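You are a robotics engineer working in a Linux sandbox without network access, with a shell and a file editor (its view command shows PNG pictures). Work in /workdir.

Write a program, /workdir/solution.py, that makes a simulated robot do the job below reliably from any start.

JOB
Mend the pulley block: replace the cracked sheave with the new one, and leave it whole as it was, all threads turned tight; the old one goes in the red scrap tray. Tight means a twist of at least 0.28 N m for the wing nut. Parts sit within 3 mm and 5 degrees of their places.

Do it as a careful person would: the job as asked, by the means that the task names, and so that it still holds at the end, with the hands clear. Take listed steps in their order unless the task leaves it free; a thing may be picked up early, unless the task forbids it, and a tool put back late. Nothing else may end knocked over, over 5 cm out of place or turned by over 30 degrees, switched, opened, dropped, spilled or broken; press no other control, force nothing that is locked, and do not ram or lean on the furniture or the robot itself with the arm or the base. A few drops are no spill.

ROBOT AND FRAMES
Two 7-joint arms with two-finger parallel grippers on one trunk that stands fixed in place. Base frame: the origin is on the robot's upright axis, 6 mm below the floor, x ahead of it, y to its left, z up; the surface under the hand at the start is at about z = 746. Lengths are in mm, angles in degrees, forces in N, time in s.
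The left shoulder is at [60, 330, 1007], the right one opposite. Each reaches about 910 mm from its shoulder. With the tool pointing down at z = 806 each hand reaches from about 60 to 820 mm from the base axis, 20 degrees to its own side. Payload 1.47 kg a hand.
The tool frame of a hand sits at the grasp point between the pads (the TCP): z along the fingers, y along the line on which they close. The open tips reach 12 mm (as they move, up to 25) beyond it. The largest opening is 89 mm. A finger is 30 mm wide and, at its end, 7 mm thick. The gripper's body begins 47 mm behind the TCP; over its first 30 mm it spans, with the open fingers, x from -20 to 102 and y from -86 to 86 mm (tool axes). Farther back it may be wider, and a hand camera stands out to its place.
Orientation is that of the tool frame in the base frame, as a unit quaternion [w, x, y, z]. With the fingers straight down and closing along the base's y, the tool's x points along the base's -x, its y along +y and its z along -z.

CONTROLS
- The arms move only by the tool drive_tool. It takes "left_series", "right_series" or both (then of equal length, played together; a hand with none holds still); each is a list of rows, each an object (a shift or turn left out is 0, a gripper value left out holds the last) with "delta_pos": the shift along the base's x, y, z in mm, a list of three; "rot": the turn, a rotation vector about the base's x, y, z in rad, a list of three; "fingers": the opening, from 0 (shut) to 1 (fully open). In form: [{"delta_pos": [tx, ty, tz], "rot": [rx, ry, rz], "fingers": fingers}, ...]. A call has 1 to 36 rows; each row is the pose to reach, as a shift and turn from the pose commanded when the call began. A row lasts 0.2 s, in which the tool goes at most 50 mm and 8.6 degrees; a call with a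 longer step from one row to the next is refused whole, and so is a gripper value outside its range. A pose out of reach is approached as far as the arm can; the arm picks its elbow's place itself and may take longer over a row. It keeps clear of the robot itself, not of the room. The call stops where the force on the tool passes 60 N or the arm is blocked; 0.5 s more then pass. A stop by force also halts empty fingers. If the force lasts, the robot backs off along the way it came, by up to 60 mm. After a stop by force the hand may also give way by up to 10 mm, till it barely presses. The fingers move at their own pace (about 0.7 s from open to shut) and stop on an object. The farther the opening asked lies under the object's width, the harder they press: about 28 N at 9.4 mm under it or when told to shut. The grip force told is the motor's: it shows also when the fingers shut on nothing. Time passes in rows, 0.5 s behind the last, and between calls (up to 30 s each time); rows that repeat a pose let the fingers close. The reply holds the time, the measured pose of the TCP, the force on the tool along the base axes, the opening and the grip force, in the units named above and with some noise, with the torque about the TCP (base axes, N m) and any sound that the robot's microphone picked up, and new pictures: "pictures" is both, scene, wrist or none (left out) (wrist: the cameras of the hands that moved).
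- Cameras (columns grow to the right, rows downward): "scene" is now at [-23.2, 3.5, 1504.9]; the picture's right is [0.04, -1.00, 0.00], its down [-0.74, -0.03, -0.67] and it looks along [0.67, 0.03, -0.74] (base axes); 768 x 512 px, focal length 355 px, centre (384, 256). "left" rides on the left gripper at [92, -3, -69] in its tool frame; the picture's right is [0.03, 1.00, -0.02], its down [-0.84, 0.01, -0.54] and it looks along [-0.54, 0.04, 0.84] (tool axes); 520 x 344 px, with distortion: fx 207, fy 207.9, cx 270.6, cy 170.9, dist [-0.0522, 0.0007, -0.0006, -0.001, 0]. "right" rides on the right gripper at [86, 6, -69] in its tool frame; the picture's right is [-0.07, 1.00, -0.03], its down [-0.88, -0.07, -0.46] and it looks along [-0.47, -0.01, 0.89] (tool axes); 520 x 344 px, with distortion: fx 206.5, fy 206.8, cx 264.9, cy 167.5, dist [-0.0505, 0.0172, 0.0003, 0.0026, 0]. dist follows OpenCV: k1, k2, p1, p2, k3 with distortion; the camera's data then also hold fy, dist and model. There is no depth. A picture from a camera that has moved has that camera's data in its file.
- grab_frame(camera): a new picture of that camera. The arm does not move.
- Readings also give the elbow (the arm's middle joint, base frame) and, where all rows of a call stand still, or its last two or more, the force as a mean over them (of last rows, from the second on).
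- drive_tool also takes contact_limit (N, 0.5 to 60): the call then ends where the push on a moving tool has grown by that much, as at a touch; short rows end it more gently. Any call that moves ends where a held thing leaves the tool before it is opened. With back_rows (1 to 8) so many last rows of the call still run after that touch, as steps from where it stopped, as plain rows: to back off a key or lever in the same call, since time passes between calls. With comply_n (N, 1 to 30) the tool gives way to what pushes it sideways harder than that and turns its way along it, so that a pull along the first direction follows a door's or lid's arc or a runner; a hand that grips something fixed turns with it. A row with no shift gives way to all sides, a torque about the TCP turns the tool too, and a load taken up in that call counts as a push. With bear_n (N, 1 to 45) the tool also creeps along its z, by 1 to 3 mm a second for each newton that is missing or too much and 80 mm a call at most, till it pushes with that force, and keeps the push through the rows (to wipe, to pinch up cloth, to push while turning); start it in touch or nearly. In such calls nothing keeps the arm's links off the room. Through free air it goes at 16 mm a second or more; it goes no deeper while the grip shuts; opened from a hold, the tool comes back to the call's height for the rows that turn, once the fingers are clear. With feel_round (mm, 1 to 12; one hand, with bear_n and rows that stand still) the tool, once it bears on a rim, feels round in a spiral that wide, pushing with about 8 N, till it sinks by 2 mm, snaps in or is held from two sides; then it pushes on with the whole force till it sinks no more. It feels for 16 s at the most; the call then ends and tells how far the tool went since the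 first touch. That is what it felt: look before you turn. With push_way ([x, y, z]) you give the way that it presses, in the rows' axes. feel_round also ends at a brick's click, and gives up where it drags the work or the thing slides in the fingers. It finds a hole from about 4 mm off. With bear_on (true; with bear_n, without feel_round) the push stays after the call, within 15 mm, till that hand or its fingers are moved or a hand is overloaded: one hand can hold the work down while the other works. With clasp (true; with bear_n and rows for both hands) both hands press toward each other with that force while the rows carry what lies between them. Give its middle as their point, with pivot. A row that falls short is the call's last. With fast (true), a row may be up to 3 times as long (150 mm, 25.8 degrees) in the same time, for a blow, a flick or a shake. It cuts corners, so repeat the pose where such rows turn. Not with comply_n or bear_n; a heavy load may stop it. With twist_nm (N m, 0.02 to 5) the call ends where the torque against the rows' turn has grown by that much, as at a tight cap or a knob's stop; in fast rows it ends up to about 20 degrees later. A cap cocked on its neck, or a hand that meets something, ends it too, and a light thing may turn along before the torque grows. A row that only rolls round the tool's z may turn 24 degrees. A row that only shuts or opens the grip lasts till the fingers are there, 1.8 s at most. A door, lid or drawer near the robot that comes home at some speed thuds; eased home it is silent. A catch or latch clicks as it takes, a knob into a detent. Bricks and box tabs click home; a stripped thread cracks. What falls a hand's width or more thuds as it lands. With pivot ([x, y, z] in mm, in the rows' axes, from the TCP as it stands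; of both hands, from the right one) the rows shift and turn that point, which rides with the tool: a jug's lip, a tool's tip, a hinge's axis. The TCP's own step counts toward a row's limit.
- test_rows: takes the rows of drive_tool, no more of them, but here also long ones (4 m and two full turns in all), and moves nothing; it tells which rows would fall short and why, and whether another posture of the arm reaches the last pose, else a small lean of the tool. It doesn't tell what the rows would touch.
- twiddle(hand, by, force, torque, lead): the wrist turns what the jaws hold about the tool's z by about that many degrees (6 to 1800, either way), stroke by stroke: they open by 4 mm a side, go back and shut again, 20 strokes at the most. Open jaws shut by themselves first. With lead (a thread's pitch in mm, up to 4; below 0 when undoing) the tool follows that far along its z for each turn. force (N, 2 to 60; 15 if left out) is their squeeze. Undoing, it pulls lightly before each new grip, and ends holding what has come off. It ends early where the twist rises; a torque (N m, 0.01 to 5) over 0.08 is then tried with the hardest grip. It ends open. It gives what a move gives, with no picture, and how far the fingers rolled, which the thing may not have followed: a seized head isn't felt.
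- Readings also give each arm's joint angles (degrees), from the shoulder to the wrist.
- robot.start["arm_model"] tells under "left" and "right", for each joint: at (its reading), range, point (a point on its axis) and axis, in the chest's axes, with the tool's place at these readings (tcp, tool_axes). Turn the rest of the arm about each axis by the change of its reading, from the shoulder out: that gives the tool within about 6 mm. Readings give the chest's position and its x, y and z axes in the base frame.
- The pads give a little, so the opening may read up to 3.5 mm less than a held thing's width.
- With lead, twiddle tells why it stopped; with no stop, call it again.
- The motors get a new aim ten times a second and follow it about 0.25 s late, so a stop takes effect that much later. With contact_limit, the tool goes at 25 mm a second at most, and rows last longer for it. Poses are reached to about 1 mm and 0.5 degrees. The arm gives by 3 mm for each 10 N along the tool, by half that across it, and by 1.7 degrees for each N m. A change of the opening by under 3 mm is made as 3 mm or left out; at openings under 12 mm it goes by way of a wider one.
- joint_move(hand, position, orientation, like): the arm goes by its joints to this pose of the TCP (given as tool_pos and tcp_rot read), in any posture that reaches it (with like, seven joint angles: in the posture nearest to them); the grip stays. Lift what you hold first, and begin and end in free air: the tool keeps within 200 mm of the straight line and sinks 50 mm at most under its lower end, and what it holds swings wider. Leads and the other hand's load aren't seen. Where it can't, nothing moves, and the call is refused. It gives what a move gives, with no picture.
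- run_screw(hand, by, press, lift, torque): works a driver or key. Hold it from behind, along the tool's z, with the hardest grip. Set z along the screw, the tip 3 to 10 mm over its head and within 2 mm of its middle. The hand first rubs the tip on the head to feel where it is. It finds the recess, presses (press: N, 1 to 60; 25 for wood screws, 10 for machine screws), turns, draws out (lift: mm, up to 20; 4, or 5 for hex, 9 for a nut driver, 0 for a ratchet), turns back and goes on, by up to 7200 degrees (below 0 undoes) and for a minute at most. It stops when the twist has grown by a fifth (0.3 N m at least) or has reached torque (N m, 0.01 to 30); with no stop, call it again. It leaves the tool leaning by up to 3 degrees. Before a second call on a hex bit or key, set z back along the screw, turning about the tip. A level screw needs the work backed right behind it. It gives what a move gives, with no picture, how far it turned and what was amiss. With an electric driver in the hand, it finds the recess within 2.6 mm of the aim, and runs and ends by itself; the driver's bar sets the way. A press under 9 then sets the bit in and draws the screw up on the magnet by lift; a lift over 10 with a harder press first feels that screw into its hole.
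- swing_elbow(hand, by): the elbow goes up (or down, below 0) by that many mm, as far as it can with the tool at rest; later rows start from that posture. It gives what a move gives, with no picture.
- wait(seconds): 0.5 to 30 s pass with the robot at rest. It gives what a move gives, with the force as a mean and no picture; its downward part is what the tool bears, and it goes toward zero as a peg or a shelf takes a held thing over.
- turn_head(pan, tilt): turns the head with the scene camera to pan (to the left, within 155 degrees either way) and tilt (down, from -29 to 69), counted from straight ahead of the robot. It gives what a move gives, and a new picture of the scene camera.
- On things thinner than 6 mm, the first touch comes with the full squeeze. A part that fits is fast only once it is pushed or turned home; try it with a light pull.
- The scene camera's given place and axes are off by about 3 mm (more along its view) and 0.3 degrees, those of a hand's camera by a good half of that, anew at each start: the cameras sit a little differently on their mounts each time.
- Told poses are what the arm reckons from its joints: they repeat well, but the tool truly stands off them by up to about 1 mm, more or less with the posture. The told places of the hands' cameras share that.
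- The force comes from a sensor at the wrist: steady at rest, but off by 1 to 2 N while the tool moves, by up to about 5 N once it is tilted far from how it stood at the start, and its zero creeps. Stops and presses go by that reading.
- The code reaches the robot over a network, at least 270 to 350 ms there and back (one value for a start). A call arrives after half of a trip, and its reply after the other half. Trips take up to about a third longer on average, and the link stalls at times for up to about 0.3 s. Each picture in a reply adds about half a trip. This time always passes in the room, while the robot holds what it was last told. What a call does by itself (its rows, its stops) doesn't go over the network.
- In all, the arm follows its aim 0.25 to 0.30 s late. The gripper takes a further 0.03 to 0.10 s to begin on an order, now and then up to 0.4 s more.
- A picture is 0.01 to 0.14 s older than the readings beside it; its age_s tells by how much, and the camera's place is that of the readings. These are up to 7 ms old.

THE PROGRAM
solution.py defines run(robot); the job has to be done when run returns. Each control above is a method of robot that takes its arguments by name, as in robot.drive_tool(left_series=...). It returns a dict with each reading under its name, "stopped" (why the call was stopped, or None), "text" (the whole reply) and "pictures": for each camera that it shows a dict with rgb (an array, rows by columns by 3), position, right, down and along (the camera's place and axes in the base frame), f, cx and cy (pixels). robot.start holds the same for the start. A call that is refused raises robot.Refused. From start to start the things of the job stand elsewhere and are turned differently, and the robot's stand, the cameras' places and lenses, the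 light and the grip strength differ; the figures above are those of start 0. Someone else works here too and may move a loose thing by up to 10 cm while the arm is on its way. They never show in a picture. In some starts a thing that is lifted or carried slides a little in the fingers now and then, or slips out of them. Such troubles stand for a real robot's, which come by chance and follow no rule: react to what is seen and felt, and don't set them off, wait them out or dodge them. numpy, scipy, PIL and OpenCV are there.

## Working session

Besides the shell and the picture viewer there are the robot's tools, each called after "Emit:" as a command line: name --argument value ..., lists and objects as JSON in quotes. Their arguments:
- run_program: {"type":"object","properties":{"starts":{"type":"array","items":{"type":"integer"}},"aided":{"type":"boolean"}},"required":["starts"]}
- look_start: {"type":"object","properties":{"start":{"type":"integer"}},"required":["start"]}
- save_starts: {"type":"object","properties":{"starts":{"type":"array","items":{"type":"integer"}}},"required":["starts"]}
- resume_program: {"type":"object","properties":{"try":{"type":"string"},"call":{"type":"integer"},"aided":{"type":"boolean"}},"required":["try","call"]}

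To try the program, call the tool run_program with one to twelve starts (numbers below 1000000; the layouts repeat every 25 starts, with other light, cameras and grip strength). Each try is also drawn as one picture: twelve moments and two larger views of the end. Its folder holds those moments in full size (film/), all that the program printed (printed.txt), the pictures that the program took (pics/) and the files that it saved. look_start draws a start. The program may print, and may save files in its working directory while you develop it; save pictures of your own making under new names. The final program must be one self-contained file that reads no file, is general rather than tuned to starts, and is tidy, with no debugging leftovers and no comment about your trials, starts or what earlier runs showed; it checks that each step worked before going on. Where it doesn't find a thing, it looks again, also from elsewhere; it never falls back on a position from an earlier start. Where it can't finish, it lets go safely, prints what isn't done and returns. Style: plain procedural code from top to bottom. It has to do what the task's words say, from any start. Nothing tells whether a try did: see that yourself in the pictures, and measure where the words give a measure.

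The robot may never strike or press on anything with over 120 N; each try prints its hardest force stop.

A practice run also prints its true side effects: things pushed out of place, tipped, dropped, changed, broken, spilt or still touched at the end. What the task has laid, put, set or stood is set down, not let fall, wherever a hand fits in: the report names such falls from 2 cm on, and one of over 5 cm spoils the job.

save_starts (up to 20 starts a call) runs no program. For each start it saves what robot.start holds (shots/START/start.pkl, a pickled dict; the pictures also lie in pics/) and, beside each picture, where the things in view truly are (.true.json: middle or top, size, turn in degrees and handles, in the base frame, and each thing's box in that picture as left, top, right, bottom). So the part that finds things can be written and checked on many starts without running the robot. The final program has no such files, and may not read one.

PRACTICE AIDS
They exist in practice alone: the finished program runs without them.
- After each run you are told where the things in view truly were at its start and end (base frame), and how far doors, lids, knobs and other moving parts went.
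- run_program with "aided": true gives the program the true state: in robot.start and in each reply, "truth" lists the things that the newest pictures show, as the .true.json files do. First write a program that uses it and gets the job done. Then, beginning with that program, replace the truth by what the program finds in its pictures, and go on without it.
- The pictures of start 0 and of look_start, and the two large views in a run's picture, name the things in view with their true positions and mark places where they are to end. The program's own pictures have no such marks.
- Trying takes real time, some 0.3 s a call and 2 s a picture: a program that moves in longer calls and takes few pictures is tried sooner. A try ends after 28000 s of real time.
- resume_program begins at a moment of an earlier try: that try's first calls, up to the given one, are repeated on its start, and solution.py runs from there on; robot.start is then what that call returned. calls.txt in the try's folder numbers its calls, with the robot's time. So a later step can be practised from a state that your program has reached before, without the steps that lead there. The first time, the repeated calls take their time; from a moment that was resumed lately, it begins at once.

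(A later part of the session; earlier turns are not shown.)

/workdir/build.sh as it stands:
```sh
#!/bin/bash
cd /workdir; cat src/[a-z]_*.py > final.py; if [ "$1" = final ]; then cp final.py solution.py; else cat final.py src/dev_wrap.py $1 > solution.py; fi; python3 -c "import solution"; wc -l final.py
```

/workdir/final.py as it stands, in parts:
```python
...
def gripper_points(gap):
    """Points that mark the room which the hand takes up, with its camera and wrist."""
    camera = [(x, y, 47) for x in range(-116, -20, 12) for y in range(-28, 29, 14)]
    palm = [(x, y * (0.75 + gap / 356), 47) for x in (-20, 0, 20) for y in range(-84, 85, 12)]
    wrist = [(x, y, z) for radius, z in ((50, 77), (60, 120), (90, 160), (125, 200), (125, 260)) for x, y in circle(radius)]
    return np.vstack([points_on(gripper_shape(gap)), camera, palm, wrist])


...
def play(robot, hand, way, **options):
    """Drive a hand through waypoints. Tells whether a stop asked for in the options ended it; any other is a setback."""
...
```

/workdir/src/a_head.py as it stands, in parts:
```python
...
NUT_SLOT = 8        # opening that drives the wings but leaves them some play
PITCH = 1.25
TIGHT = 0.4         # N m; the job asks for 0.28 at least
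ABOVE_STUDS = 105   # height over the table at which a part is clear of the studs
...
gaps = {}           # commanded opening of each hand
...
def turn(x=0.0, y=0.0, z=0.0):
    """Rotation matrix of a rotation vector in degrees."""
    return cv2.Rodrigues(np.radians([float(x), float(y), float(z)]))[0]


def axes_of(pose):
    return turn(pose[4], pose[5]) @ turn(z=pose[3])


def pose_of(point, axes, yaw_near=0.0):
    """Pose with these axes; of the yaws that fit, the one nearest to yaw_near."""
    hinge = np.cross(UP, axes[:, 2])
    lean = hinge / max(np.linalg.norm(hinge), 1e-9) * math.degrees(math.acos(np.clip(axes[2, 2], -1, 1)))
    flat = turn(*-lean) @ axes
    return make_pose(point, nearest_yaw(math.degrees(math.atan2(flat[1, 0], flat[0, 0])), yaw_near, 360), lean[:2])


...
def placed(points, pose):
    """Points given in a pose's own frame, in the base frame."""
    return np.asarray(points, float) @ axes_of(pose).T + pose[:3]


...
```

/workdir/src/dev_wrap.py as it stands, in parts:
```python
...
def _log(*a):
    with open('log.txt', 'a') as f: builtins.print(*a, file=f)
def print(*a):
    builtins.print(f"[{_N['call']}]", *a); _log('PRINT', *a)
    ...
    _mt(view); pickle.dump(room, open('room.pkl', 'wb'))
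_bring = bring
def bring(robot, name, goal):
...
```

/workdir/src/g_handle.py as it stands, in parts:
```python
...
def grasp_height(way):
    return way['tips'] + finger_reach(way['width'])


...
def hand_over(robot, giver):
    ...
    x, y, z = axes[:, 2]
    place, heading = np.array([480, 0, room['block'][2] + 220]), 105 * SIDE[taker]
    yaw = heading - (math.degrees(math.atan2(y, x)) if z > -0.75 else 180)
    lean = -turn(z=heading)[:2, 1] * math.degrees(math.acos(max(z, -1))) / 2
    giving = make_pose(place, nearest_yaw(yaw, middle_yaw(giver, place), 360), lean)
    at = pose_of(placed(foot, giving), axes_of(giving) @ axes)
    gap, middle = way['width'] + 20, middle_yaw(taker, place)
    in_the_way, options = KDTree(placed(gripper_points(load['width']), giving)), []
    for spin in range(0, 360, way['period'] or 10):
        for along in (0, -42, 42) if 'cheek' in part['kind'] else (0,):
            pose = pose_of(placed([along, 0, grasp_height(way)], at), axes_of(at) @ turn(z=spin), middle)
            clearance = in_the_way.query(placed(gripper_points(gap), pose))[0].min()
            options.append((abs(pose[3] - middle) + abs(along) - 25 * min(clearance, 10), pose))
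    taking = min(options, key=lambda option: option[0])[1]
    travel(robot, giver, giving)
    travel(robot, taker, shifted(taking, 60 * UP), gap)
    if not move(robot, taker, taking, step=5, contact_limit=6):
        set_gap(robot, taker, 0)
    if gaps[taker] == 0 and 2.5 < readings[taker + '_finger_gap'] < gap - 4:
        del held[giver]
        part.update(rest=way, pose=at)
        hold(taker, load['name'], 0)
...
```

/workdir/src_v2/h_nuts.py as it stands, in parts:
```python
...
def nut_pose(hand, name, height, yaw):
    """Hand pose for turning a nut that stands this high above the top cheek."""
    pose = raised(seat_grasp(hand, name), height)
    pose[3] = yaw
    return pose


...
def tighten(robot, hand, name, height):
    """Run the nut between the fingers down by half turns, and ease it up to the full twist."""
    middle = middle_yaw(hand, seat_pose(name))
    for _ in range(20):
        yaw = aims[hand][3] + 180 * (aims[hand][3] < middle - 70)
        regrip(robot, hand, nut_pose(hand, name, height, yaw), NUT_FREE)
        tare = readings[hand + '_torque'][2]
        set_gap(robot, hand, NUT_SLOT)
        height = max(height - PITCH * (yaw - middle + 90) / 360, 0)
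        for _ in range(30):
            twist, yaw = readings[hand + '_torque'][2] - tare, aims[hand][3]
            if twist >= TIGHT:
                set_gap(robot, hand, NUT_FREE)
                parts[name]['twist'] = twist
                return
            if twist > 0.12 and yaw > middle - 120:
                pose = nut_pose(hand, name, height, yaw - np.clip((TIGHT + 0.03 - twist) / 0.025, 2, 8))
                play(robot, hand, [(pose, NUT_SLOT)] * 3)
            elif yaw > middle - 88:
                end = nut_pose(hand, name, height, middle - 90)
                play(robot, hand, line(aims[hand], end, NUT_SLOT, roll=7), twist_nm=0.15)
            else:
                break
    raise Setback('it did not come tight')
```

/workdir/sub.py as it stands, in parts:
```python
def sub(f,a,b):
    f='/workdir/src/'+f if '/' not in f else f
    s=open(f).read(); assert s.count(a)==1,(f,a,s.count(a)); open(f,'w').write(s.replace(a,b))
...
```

```bash
cd /workdir && cat > /tmp/e5.py <<'EOF'
import sys; sys.path.insert(0,'/workdir')
from sub import sub, between
sub('a_head.py','TIGHT = 0.4  ','TIGHT = 0.5  ')
sub('h_nuts.py','''    """Run the nut between the fingers down by half turns, and ease it up to the full twist."""''','''    """Run the nut down by half turns with loose fingers; then grip it firmly, which gives a true reading of the twist,
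    and ease it up to the full one."""''')
sub('h_nuts.py',"            if twist >= TIGHT:\n","            if twist >= TIGHT and gaps[hand] == 0:\n")
sub('h_nuts.py','''                pose = nut_pose(hand, name, height, yaw - np.clip((TIGHT + 0.03 - twist) / 0.025, 2, 8))
                play(robot, hand, [(pose, NUT_SLOT)] * 3)
''','''                step = np.clip((TIGHT + 0.03 - twist) / 0.025, 2, 8) if gaps[hand] == 0 else 1
                play(robot, hand, [(nut_pose(hand, name, height, yaw - step), 0)] * 3)
''')
sub('g_handle.py','''    for spin in range(0, 360, way['period'] or 10):
        for along in (0, -42, 42) if 'cheek' in part['kind'] else (0,):
            pose = pose_of(placed([along, 0, grasp_height(way)], at), axes_of(at) @ turn(z=spin), middle)
            clearance = in_the_way.query(placed(gripper_points(gap), pose))[0].min()
            options.append((abs(pose[3] - middle) + abs(along) - 25 * min(clearance, 10), pose))
''','''    for spin in range(0, 360, 180 if 'cheek' in part['kind'] else 10):
        for along in (0, -42, 42) if 'cheek' in part['kind'] else (0,):
            pose = pose_of(placed([along, 0, grasp_height(way)], at), axes_of(at) @ turn(z=spin), middle)
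            clearance = in_the_way.query(placed(gripper_points(gap), pose))[0].min()
            parallel = abs(axes_of(pose)[:, 1] @ axes_of(giving)[:, 1])
            options.append((abs(pose[3] - middle) + abs(along) + 1000 * parallel - 25 * min(clearance, 10), pose))
''')
sub('dev_wrap.py','''_bring = bring''','''_tone = tone
def tone(view, points):
    t = _tone(view, points); _log('   TONE', round(t, 2)); return t
_bf = best_fit
def best_fit(view, shape, guesses, spread):
    r = _bf(view, shape, guesses, spread); _log('   BEST', traceback.extract_stack()[-2].name, round(r[1], 2)); return r
_bring = bring''')
EOF
python3 /tmp/e5.py && ./build.sh && python3 - <<'EOF'
import glob,re,collections,numpy as np
S=collections.defaultdict(list)
for f in glob.glob('/workdir/runs/01[2-7]_*/log.txt'):
    L=open(f).read().split('\n')
    for a,b in zip(L,L[1:]):
        m=re.match(r' +SEAT (\S+ \S+) (.*)',a)
        if m and b.startswith('   SPOT'): v=[float(x) for x in m[2].split()]; S[m[1]].append((v[-1],v[2]))
for k,v in S.items(): v=np.array(v); print(k,len(v),np.sort(v[:,0])[:5],np.median(v[:,0]),'z',np.sort(v[:,1])[[0,-3,-2,-1]])
EOF
```

```text
1424 final.py
hook-end nut 73 [0.42 0.43 0.44 0.44 0.46] 0.55 z [-1.7  0.9  0.9  7.8]
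tail-end nut 72 [0.47 0.48 0.48 0.49 0.49] 0.57 z [-1.6  0.8  1.1  7.2]
top cheek 72 [0.51 0.54 0.55 0.55 0.55] 0.63 z [-1.   0.3  0.4  0.6]
upper sheave 110 [0.55 0.57 0.58 0.59 0.59] 0.66 z [-0.5  0.8  0.8  0.9]
middle cheek 143 [0.   0.   0.1  0.11 0.11] 0.55 z [-1.4  0.5  0.6  0.6]
lower sheave 38 [0.54 0.54 0.54 0.55 0.56] 0.65 z [-1.1 -0.1  0.1  0.3]
new sheave 37 [0.63 0.64 0.64 0.64 0.65] 0.67 z [-0.7  0.1  0.1  0.3]
```

Emit:
run_program --starts '[200,201,202,203,205,206,207,208,209,210]'

```text
start 200: the program ran to its end; ended at 996 s after 354 calls; force stops 0; side effects: none; picture: runs/023_start200/film.png
truly, at the start (base frame, mm): new sheave middle [571.0, -286.0, 754.0], turned 85.0 degrees; middle cheek middle [664.0, 27.0, 804.0], turned -87.0 degrees; sheave middle [664.0, 27.0, 808.0], turned -87.0 degrees; top cheek middle [664.0, 27.0, 825.0], turned -87.0 degrees; wing nut middle [661.0, 84.0, 844.0], turned -87.0 degrees; wing nut middle [666.0, -30.0, 844.0], turned -87.0 degrees; cracked sheave middle [664.0, 27.0, 780.0], turned -87.0 degrees; red scrap tray inside top [667.0, 396.0, 749.0], turned -97.0 degrees; hook cheek middle [662.0, 65.0, 801.0], turned -87.0 degrees; red scrap tray middle [667.0, 396.0, 761.0], turned -97.0 degrees
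truly, at the end (base frame, mm): new sheave middle [664.0, 26.0, 780.0], turned 88.0 degrees; middle cheek middle [664.0, 26.0, 804.0], turned -88.0 degrees; sheave middle [664.0, 26.0, 808.0], turned -86.0 degrees; top cheek middle [664.0, 26.0, 825.0], turned -88.0 degrees; wing nut middle [662.0, 83.0, 844.0], turned 58.0 degrees; wing nut middle [665.0, -31.0, 844.0], turned 102.0 degrees; cracked sheave middle [668.0, 396.0, 758.0], turned -6.0 degrees; red scrap tray inside top [667.0, 396.0, 749.0], turned -97.0 degrees; red scrap tray middle [667.0, 396.0, 761.0], turned -97.0 degrees
[351] The block is mended, its nuts are tight at 0.50 and 0.60 N m, and the cracked sheave is in the scrap tray.

start 201: the program ran to its end; ended at 914 s after 331 calls; force stops 0; side effects: none; picture: runs/023_start201/film.png
truly, at the start (base frame, mm): new sheave middle [611.0, -74.0, 755.0], turned 33.0 degrees; middle cheek middle [712.0, 80.0, 805.0], turned -81.0 degrees; sheave middle [712.0, 80.0, 809.0], turned -81.0 degrees; top cheek middle [712.0, 80.0, 826.0], turned -81.0 degrees; wing nut middle [703.0, 137.0, 845.0], turned -81.0 degrees; wing nut middle [721.0, 24.0, 845.0], turned -81.0 degrees; cracked sheave middle [712.0, 80.0, 781.0], turned -81.0 degrees; red scrap tray inside top [676.0, 379.0, 751.0], turned -55.0 degrees
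truly, at the end (base frame, mm): new sheave middle [712.0, 80.0, 781.0], turned 40.0 degrees; middle cheek middle [712.0, 81.0, 805.0], turned -82.0 degrees; sheave middle [711.0, 80.0, 809.0], turned -73.0 degrees; top cheek middle [712.0, 81.0, 826.0], turned -82.0 degrees; wing nut middle [703.0, 137.0, 845.0], turned -168.0 degrees; wing nut middle [721.0, 24.0, 845.0], turned 169.0 degrees; cracked sheave middle [673.0, 379.0, 759.0], turned -137.0 degrees; red scrap tray inside top [676.0, 379.0, 751.0], turned -55.0 degrees; red scrap tray middle [676.0, 379.0, 762.0], turned -55.0 degrees
[328] The block is mended, its nuts are tight at 0.60 and 0.62 N m, and the cracked sheave is in the scrap tray.

start 202: the program ran to its end; ended at 900 s after 339 calls; force stops 0; side effects: none; picture: runs/023_start202/film.png
truly, at the start (base frame, mm): new sheave middle [629.0, -264.0, 757.0], turned 12.0 degrees; middle cheek middle [674.0, -75.0, 807.0], turned -89.0 degrees; sheave middle [674.0, -75.0, 811.0], turned -89.0 degrees; top cheek middle [674.0, -75.0, 828.0], turned -89.0 degrees; wing nut middle [673.0, -18.0, 847.0], turned -89.0 degrees; wing nut middle [674.0, -132.0, 847.0], turned -89.0 degrees; cracked sheave middle [674.0, -75.0, 783.0], turned -89.0 degrees; red scrap tray inside top [633.0, 179.0, 752.0], turned -100.0 degrees; red scrap tray middle [633.0, 179.0, 764.0], turned -100.0 degrees
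truly, at the end (base frame, mm): new sheave middle [674.0, -76.0, 783.0], turned 2.0 degrees; middle cheek middle [674.0, -76.0, 807.0], turned -90.0 degrees; sheave middle [673.0, -76.0, 811.0], turned -89.0 degrees; top cheek middle [673.0, -75.0, 828.0], turned -90.0 degrees; wing nut middle [673.0, -19.0, 847.0], turned 103.0 degrees; wing nut middle [674.0, -133.0, 847.0], turned 96.0 degrees; cracked sheave middle [634.0, 181.0, 761.0], turned -6.0 degrees; red scrap tray inside top [633.0, 179.0, 752.0], turned -100.0 degrees; red scrap tray middle [633.0, 179.0, 764.0], turned -100.0 degrees
[336] The block is mended, its nuts are tight at 0.58 and 0.52 N m, and the cracked sheave is in the scrap tray.

start 203: the program ran to its end; ended at 975 s after 356 calls; force stops 0; side effects: none; picture: runs/023_start203/film.png
truly, at the start (base frame, mm): new sheave middle [824.0, -205.0, 740.0], turned 158.0 degrees; middle cheek middle [696.0, -83.0, 790.0], turned -85.0 degrees; sheave middle [696.0, -83.0, 794.0], turned -85.0 degrees; top cheek middle [696.0, -83.0, 811.0], turned -85.0 degrees; wing nut middle [691.0, -26.0, 830.0], turned -85.0 degrees; wing nut middle [701.0, -140.0, 830.0], turned -85.0 degrees; cracked sheave middle [696.0, -83.0, 766.0], turned -85.0 degrees; red scrap tray inside top [775.0, 229.0, 735.0], turned -82.0 degrees; hook cheek middle [693.0, -45.0, 787.0], turned -85.0 degrees
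truly, at the end (base frame, mm): new sheave middle [695.0, -83.0, 766.0], turned 169.0 degrees; middle cheek middle [696.0, -83.0, 790.0], turned -85.0 degrees; sheave middle [695.0, -83.0, 794.0], turned -83.0 degrees; top cheek middle [696.0, -84.0, 811.0], turned -85.0 degrees; wing nut middle [690.0, -27.0, 830.0], turned 101.0 degrees; wing nut middle [701.0, -140.0, 830.0], turned 98.0 degrees; cracked sheave middle [775.0, 229.0, 744.0], turned 14.0 degrees; red scrap tray inside top [775.0, 229.0, 735.0], turned -82.0 degrees
[353] The block is mended, its nuts are tight at 0.61 and 0.54 N m, and the cracked sheave is in the scrap tray.

start 205: the program ran to its end; ended at 913 s after 339 calls; force stops 0; side effects: none; picture: runs/023_start205/film.png
truly, at the start (base frame, mm): new sheave middle [702.0, -243.0, 752.0], turned -94.0 degrees; middle cheek middle [696.0, 89.0, 802.0], turned -83.0 degrees; sheave middle [696.0, 89.0, 806.0], turned -83.0 degrees; top cheek middle [696.0, 89.0, 823.0], turned -83.0 degrees; wing nut middle [688.0, 145.0, 842.0], turned -83.0 degrees; wing nut middle [703.0, 32.0, 842.0], turned -83.0 degrees; cracked sheave middle [696.0, 89.0, 778.0], turned -83.0 degrees; red scrap tray inside top [696.0, 395.0, 748.0], turned -95.0 degrees
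truly, at the end (base frame, mm): new sheave middle [696.0, 88.0, 778.0], turned -86.0 degrees; middle cheek middle [696.0, 88.0, 802.0], turned -84.0 degrees; sheave middle [696.0, 88.0, 806.0], turned -77.0 degrees; top cheek middle [696.0, 89.0, 823.0], turned -83.0 degrees; wing nut middle [689.0, 145.0, 842.0], turned -168.0 degrees; wing nut middle [702.0, 31.0, 842.0], turned -169.0 degrees; cracked sheave middle [699.0, 392.0, 756.0], turned -6.0 degrees; red scrap tray inside top [696.0, 395.0, 748.0], turned -95.0 degrees; red scrap tray middle [696.0, 395.0, 759.0], turned -95.0 degrees
[336] The block is mended, its nuts are tight at 0.58 and 0.53 N m, and the cracked sheave is in the scrap tray.

start 206: the program ran to its end; ended at 930 s after 341 calls; force stops 0; side effects: none; picture: runs/023_start206/film.png
truly, at the start (base frame, mm): new sheave middle [707.0, -281.0, 742.0], turned -81.0 degrees; middle cheek middle [711.0, -89.0, 792.0], turned -98.0 degrees; sheave middle [711.0, -89.0, 796.0], turned -98.0 degrees; top cheek middle [711.0, -89.0, 813.0], turned -98.0 degrees; wing nut middle [719.0, -33.0, 832.0], turned -98.0 degrees; wing nut middle [704.0, -146.0, 832.0], turned -98.0 degrees; cracked sheave middle [711.0, -89.0, 768.0], turned -98.0 degrees; red scrap tray inside top [716.0, 218.0, 738.0], turned -87.0 degrees; red scrap tray middle [716.0, 218.0, 749.0], turned -87.0 degrees
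truly, at the end (base frame, mm): new sheave middle [711.0, -90.0, 768.0], turned -129.0 degrees; middle cheek middle [711.0, -89.0, 792.0], turned -99.0 degrees; sheave middle [711.0, -90.0, 796.0], turned -106.0 degrees; top cheek middle [711.0, -89.0, 813.0], turned -98.0 degrees; wing nut middle [719.0, -34.0, 832.0], turned 106.0 degrees; wing nut middle [703.0, -146.0, 832.0], turned 79.0 degrees; cracked sheave middle [715.0, 216.0, 746.0], turned 1.0 degrees; red scrap tray inside top [717.0, 218.0, 738.0], turned -87.0 degrees; red scrap tray middle [717.0, 218.0, 749.0], turned -87.0 degrees
[338] The block is mended, its nuts are tight at 0.53 and 0.86 N m, and the cracked sheave is in the scrap tray.

start 207: the program ran to its end; ended at 957 s after 355 calls; force stops 0; side effects: none; picture: runs/023_start207/film.png
truly, at the start (base frame, mm): new sheave middle [652.0, -328.0, 755.0], turned -177.0 degrees; middle cheek middle [679.0, -115.0, 805.0], turned -88.0 degrees; sheave middle [679.0, -115.0, 809.0], turned -88.0 degrees; top cheek middle [679.0, -115.0, 826.0], turned -88.0 degrees; wing nut middle [676.0, -58.0, 845.0], turned -88.0 degrees; wing nut middle [681.0, -172.0, 845.0], turned -88.0 degrees; cracked sheave middle [679.0, -115.0, 781.0], turned -88.0 degrees; red scrap tray inside top [722.0, 228.0, 750.0], turned -98.0 degrees
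truly, at the end (base frame, mm): middle cheek middle [678.0, -115.0, 805.0], turned -89.0 degrees; sheave middle [679.0, -115.0, 809.0], turned -93.0 degrees; top cheek middle [678.0, -115.0, 826.0], turned -88.0 degrees; wing nut middle [676.0, -58.0, 845.0], turned 104.0 degrees; wing nut middle [680.0, -172.0, 845.0], turned -91.0 degrees; cracked sheave middle [723.0, 227.0, 759.0], turned -9.0 degrees; red scrap tray inside top [722.0, 228.0, 750.0], turned -98.0 degrees; red scrap tray middle [722.0, 228.0, 762.0], turned -98.0 degrees
[134] middle cheek to the table: it slipped out of the fingers
[352] The block is mended, its nuts are tight at 0.53 and 0.58 N m, and the cracked sheave is in the scrap tray.

start 208: the program ran to its end; ended at 1058 s after 370 calls; force stops 0; side effects: none; picture: runs/023_start208/film.png
truly, at the start (base frame, mm): new sheave middle [759.0, -238.0, 744.0], turned 20.0 degrees; middle cheek middle [690.0, -109.0, 794.0], turned -94.0 degrees; sheave middle [690.0, -109.0, 798.0], turned -94.0 degrees; top cheek middle [690.0, -109.0, 815.0], turned -94.0 degrees; wing nut middle [694.0, -52.0, 834.0], turned -94.0 degrees; wing nut middle [685.0, -165.0, 834.0], turned -94.0 degrees; cracked sheave middle [690.0, -109.0, 770.0], turned -94.0 degrees; red scrap tray inside top [767.0, 153.0, 740.0], turned -104.0 degrees; red scrap tray middle [767.0, 153.0, 751.0], turned -104.0 degrees; hook cheek middle [693.0, -70.0, 791.0], turned -94.0 degrees
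truly, at the end (base frame, mm): new sheave middle [689.0, -109.0, 770.0], turned 134.0 degrees; middle cheek middle [690.0, -109.0, 794.0], turned -95.0 degrees; sheave middle [689.0, -109.0, 798.0], turned -98.0 degrees; top cheek middle [689.0, -108.0, 815.0], turned -95.0 degrees; wing nut middle [694.0, -52.0, 834.0], turned 100.0 degrees; wing nut middle [684.0, -166.0, 834.0], turned 98.0 degrees; cracked sheave middle [766.0, 152.0, 748.0], turned -49.0 degrees; red scrap tray inside top [767.0, 153.0, 740.0], turned -104.0 degrees
[134] middle cheek to the table: it slipped out of the fingers
[367] The block is mended, its nuts are tight at 0.59 and 0.52 N m, and the cracked sheave is in the scrap tray.

start 209: the program ran to its end; ended at 993 s after 349 calls; force stops 0; side effects: none; picture: runs/023_start209/film.png
truly, at the start (base frame, mm): new sheave middle [709.0, -213.0, 747.0], turned 152.0 degrees; middle cheek middle [675.0, 13.0, 797.0], turned -93.0 degrees; sheave middle [675.0, 13.0, 801.0], turned -93.0 degrees; top cheek middle [676.0, 13.0, 818.0], turned -93.0 degrees; wing nut middle [678.0, 70.0, 837.0], turned -93.0 degrees; wing nut middle [673.0, -44.0, 837.0], turned -93.0 degrees; cracked sheave middle [675.0, 13.0, 773.0], turned -93.0 degrees; red scrap tray inside top [656.0, 275.0, 743.0], turned -108.0 degrees; red scrap tray middle [656.0, 275.0, 754.0], turned -108.0 degrees; hook cheek middle [677.0, 51.0, 794.0], turned -93.0 degrees
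truly, at the end (base frame, mm): new sheave middle [676.0, 14.0, 773.0], turned 148.0 degrees; middle cheek middle [676.0, 13.0, 797.0], turned -93.0 degrees; sheave middle [676.0, 13.0, 801.0], turned -95.0 degrees; top cheek middle [676.0, 14.0, 818.0], turned -93.0 degrees; wing nut middle [679.0, 70.0, 837.0], turned -172.0 degrees; wing nut middle [672.0, -43.0, 837.0], turned 102.0 degrees; cracked sheave middle [657.0, 276.0, 751.0], turned -27.0 degrees; red scrap tray inside top [656.0, 275.0, 743.0], turned -108.0 degrees; red scrap tray middle [656.0, 275.0, 754.0], turned -108.0 degrees
[346] The block is mended, its nuts are tight at 0.58 and 0.58 N m, and the cracked sheave is in the scrap tray.

start 210: the program ran to its end; ended at 910 s after 337 calls; force stops 0; side effects: none; picture: runs/023_start210/film.png
truly, at the start (base frame, mm): new sheave middle [540.0, -217.0, 757.0], turned -83.0 degrees; middle cheek middle [688.0, -182.0, 807.0], turned -92.0 degrees; sheave middle [688.0, -182.0, 811.0], turned -92.0 degrees; top cheek middle [688.0, -182.0, 828.0], turned -92.0 degrees; wing nut middle [690.0, -125.0, 847.0], turned -92.0 degrees; wing nut middle [685.0, -239.0, 847.0], turned -92.0 degrees; cracked sheave middle [688.0, -182.0, 783.0], turned -92.0 degrees; red scrap tray inside top [654.0, 126.0, 753.0], turned -79.0 degrees; hook cheek middle [689.0, -144.0, 804.0], turned -92.0 degrees; red scrap tray middle [654.0, 126.0, 764.0], turned -79.0 degrees
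truly, at the end (base frame, mm): new sheave middle [687.0, -182.0, 783.0], turned -86.0 degrees; middle cheek middle [687.0, -182.0, 807.0], turned -92.0 degrees; sheave middle [687.0, -182.0, 811.0], turned -94.0 degrees; top cheek middle [687.0, -182.0, 828.0], turned -92.0 degrees; wing nut middle [690.0, -125.0, 847.0], turned 95.0 degrees; wing nut middle [685.0, -239.0, 847.0], turned 83.0 degrees; cracked sheave middle [654.0, 126.0, 761.0], turned 8.0 degrees; red scrap tray inside top [654.0, 126.0, 753.0], turned -79.0 degrees
[334] The block is mended, its nuts are tight at 0.56 and 0.55 N m, and the cracked sheave is in the scrap tray.
```

```bash
cd /workdir && ./build.sh final && wc -l solution.py && cat build.sh && ls; ls runs 2>/dev/null | tail -5
```

```text
1424 final.py
1424 solution.py
#!/bin/bash
cd /workdir; cat src/[a-z]_*.py > final.py; if [ "$1" = final ]; then cp final.py solution.py; else cat final.py src/dev_wrap.py $1 > solution.py; fi; python3 -c "import solution"; wc -l final.py
build.sh
dev.py
drops.sh
final.py
ho.sh
kin.py
lg.sh
lib0.py
lib1.py
mine
mkresume.py
pics
rs.py
runs
shots
slides.py
solution.py
src
src_v1
src_v2
start0
sub.py
vis.py
023_start206
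023_start207
023_start208
023_start209
023_start210
```

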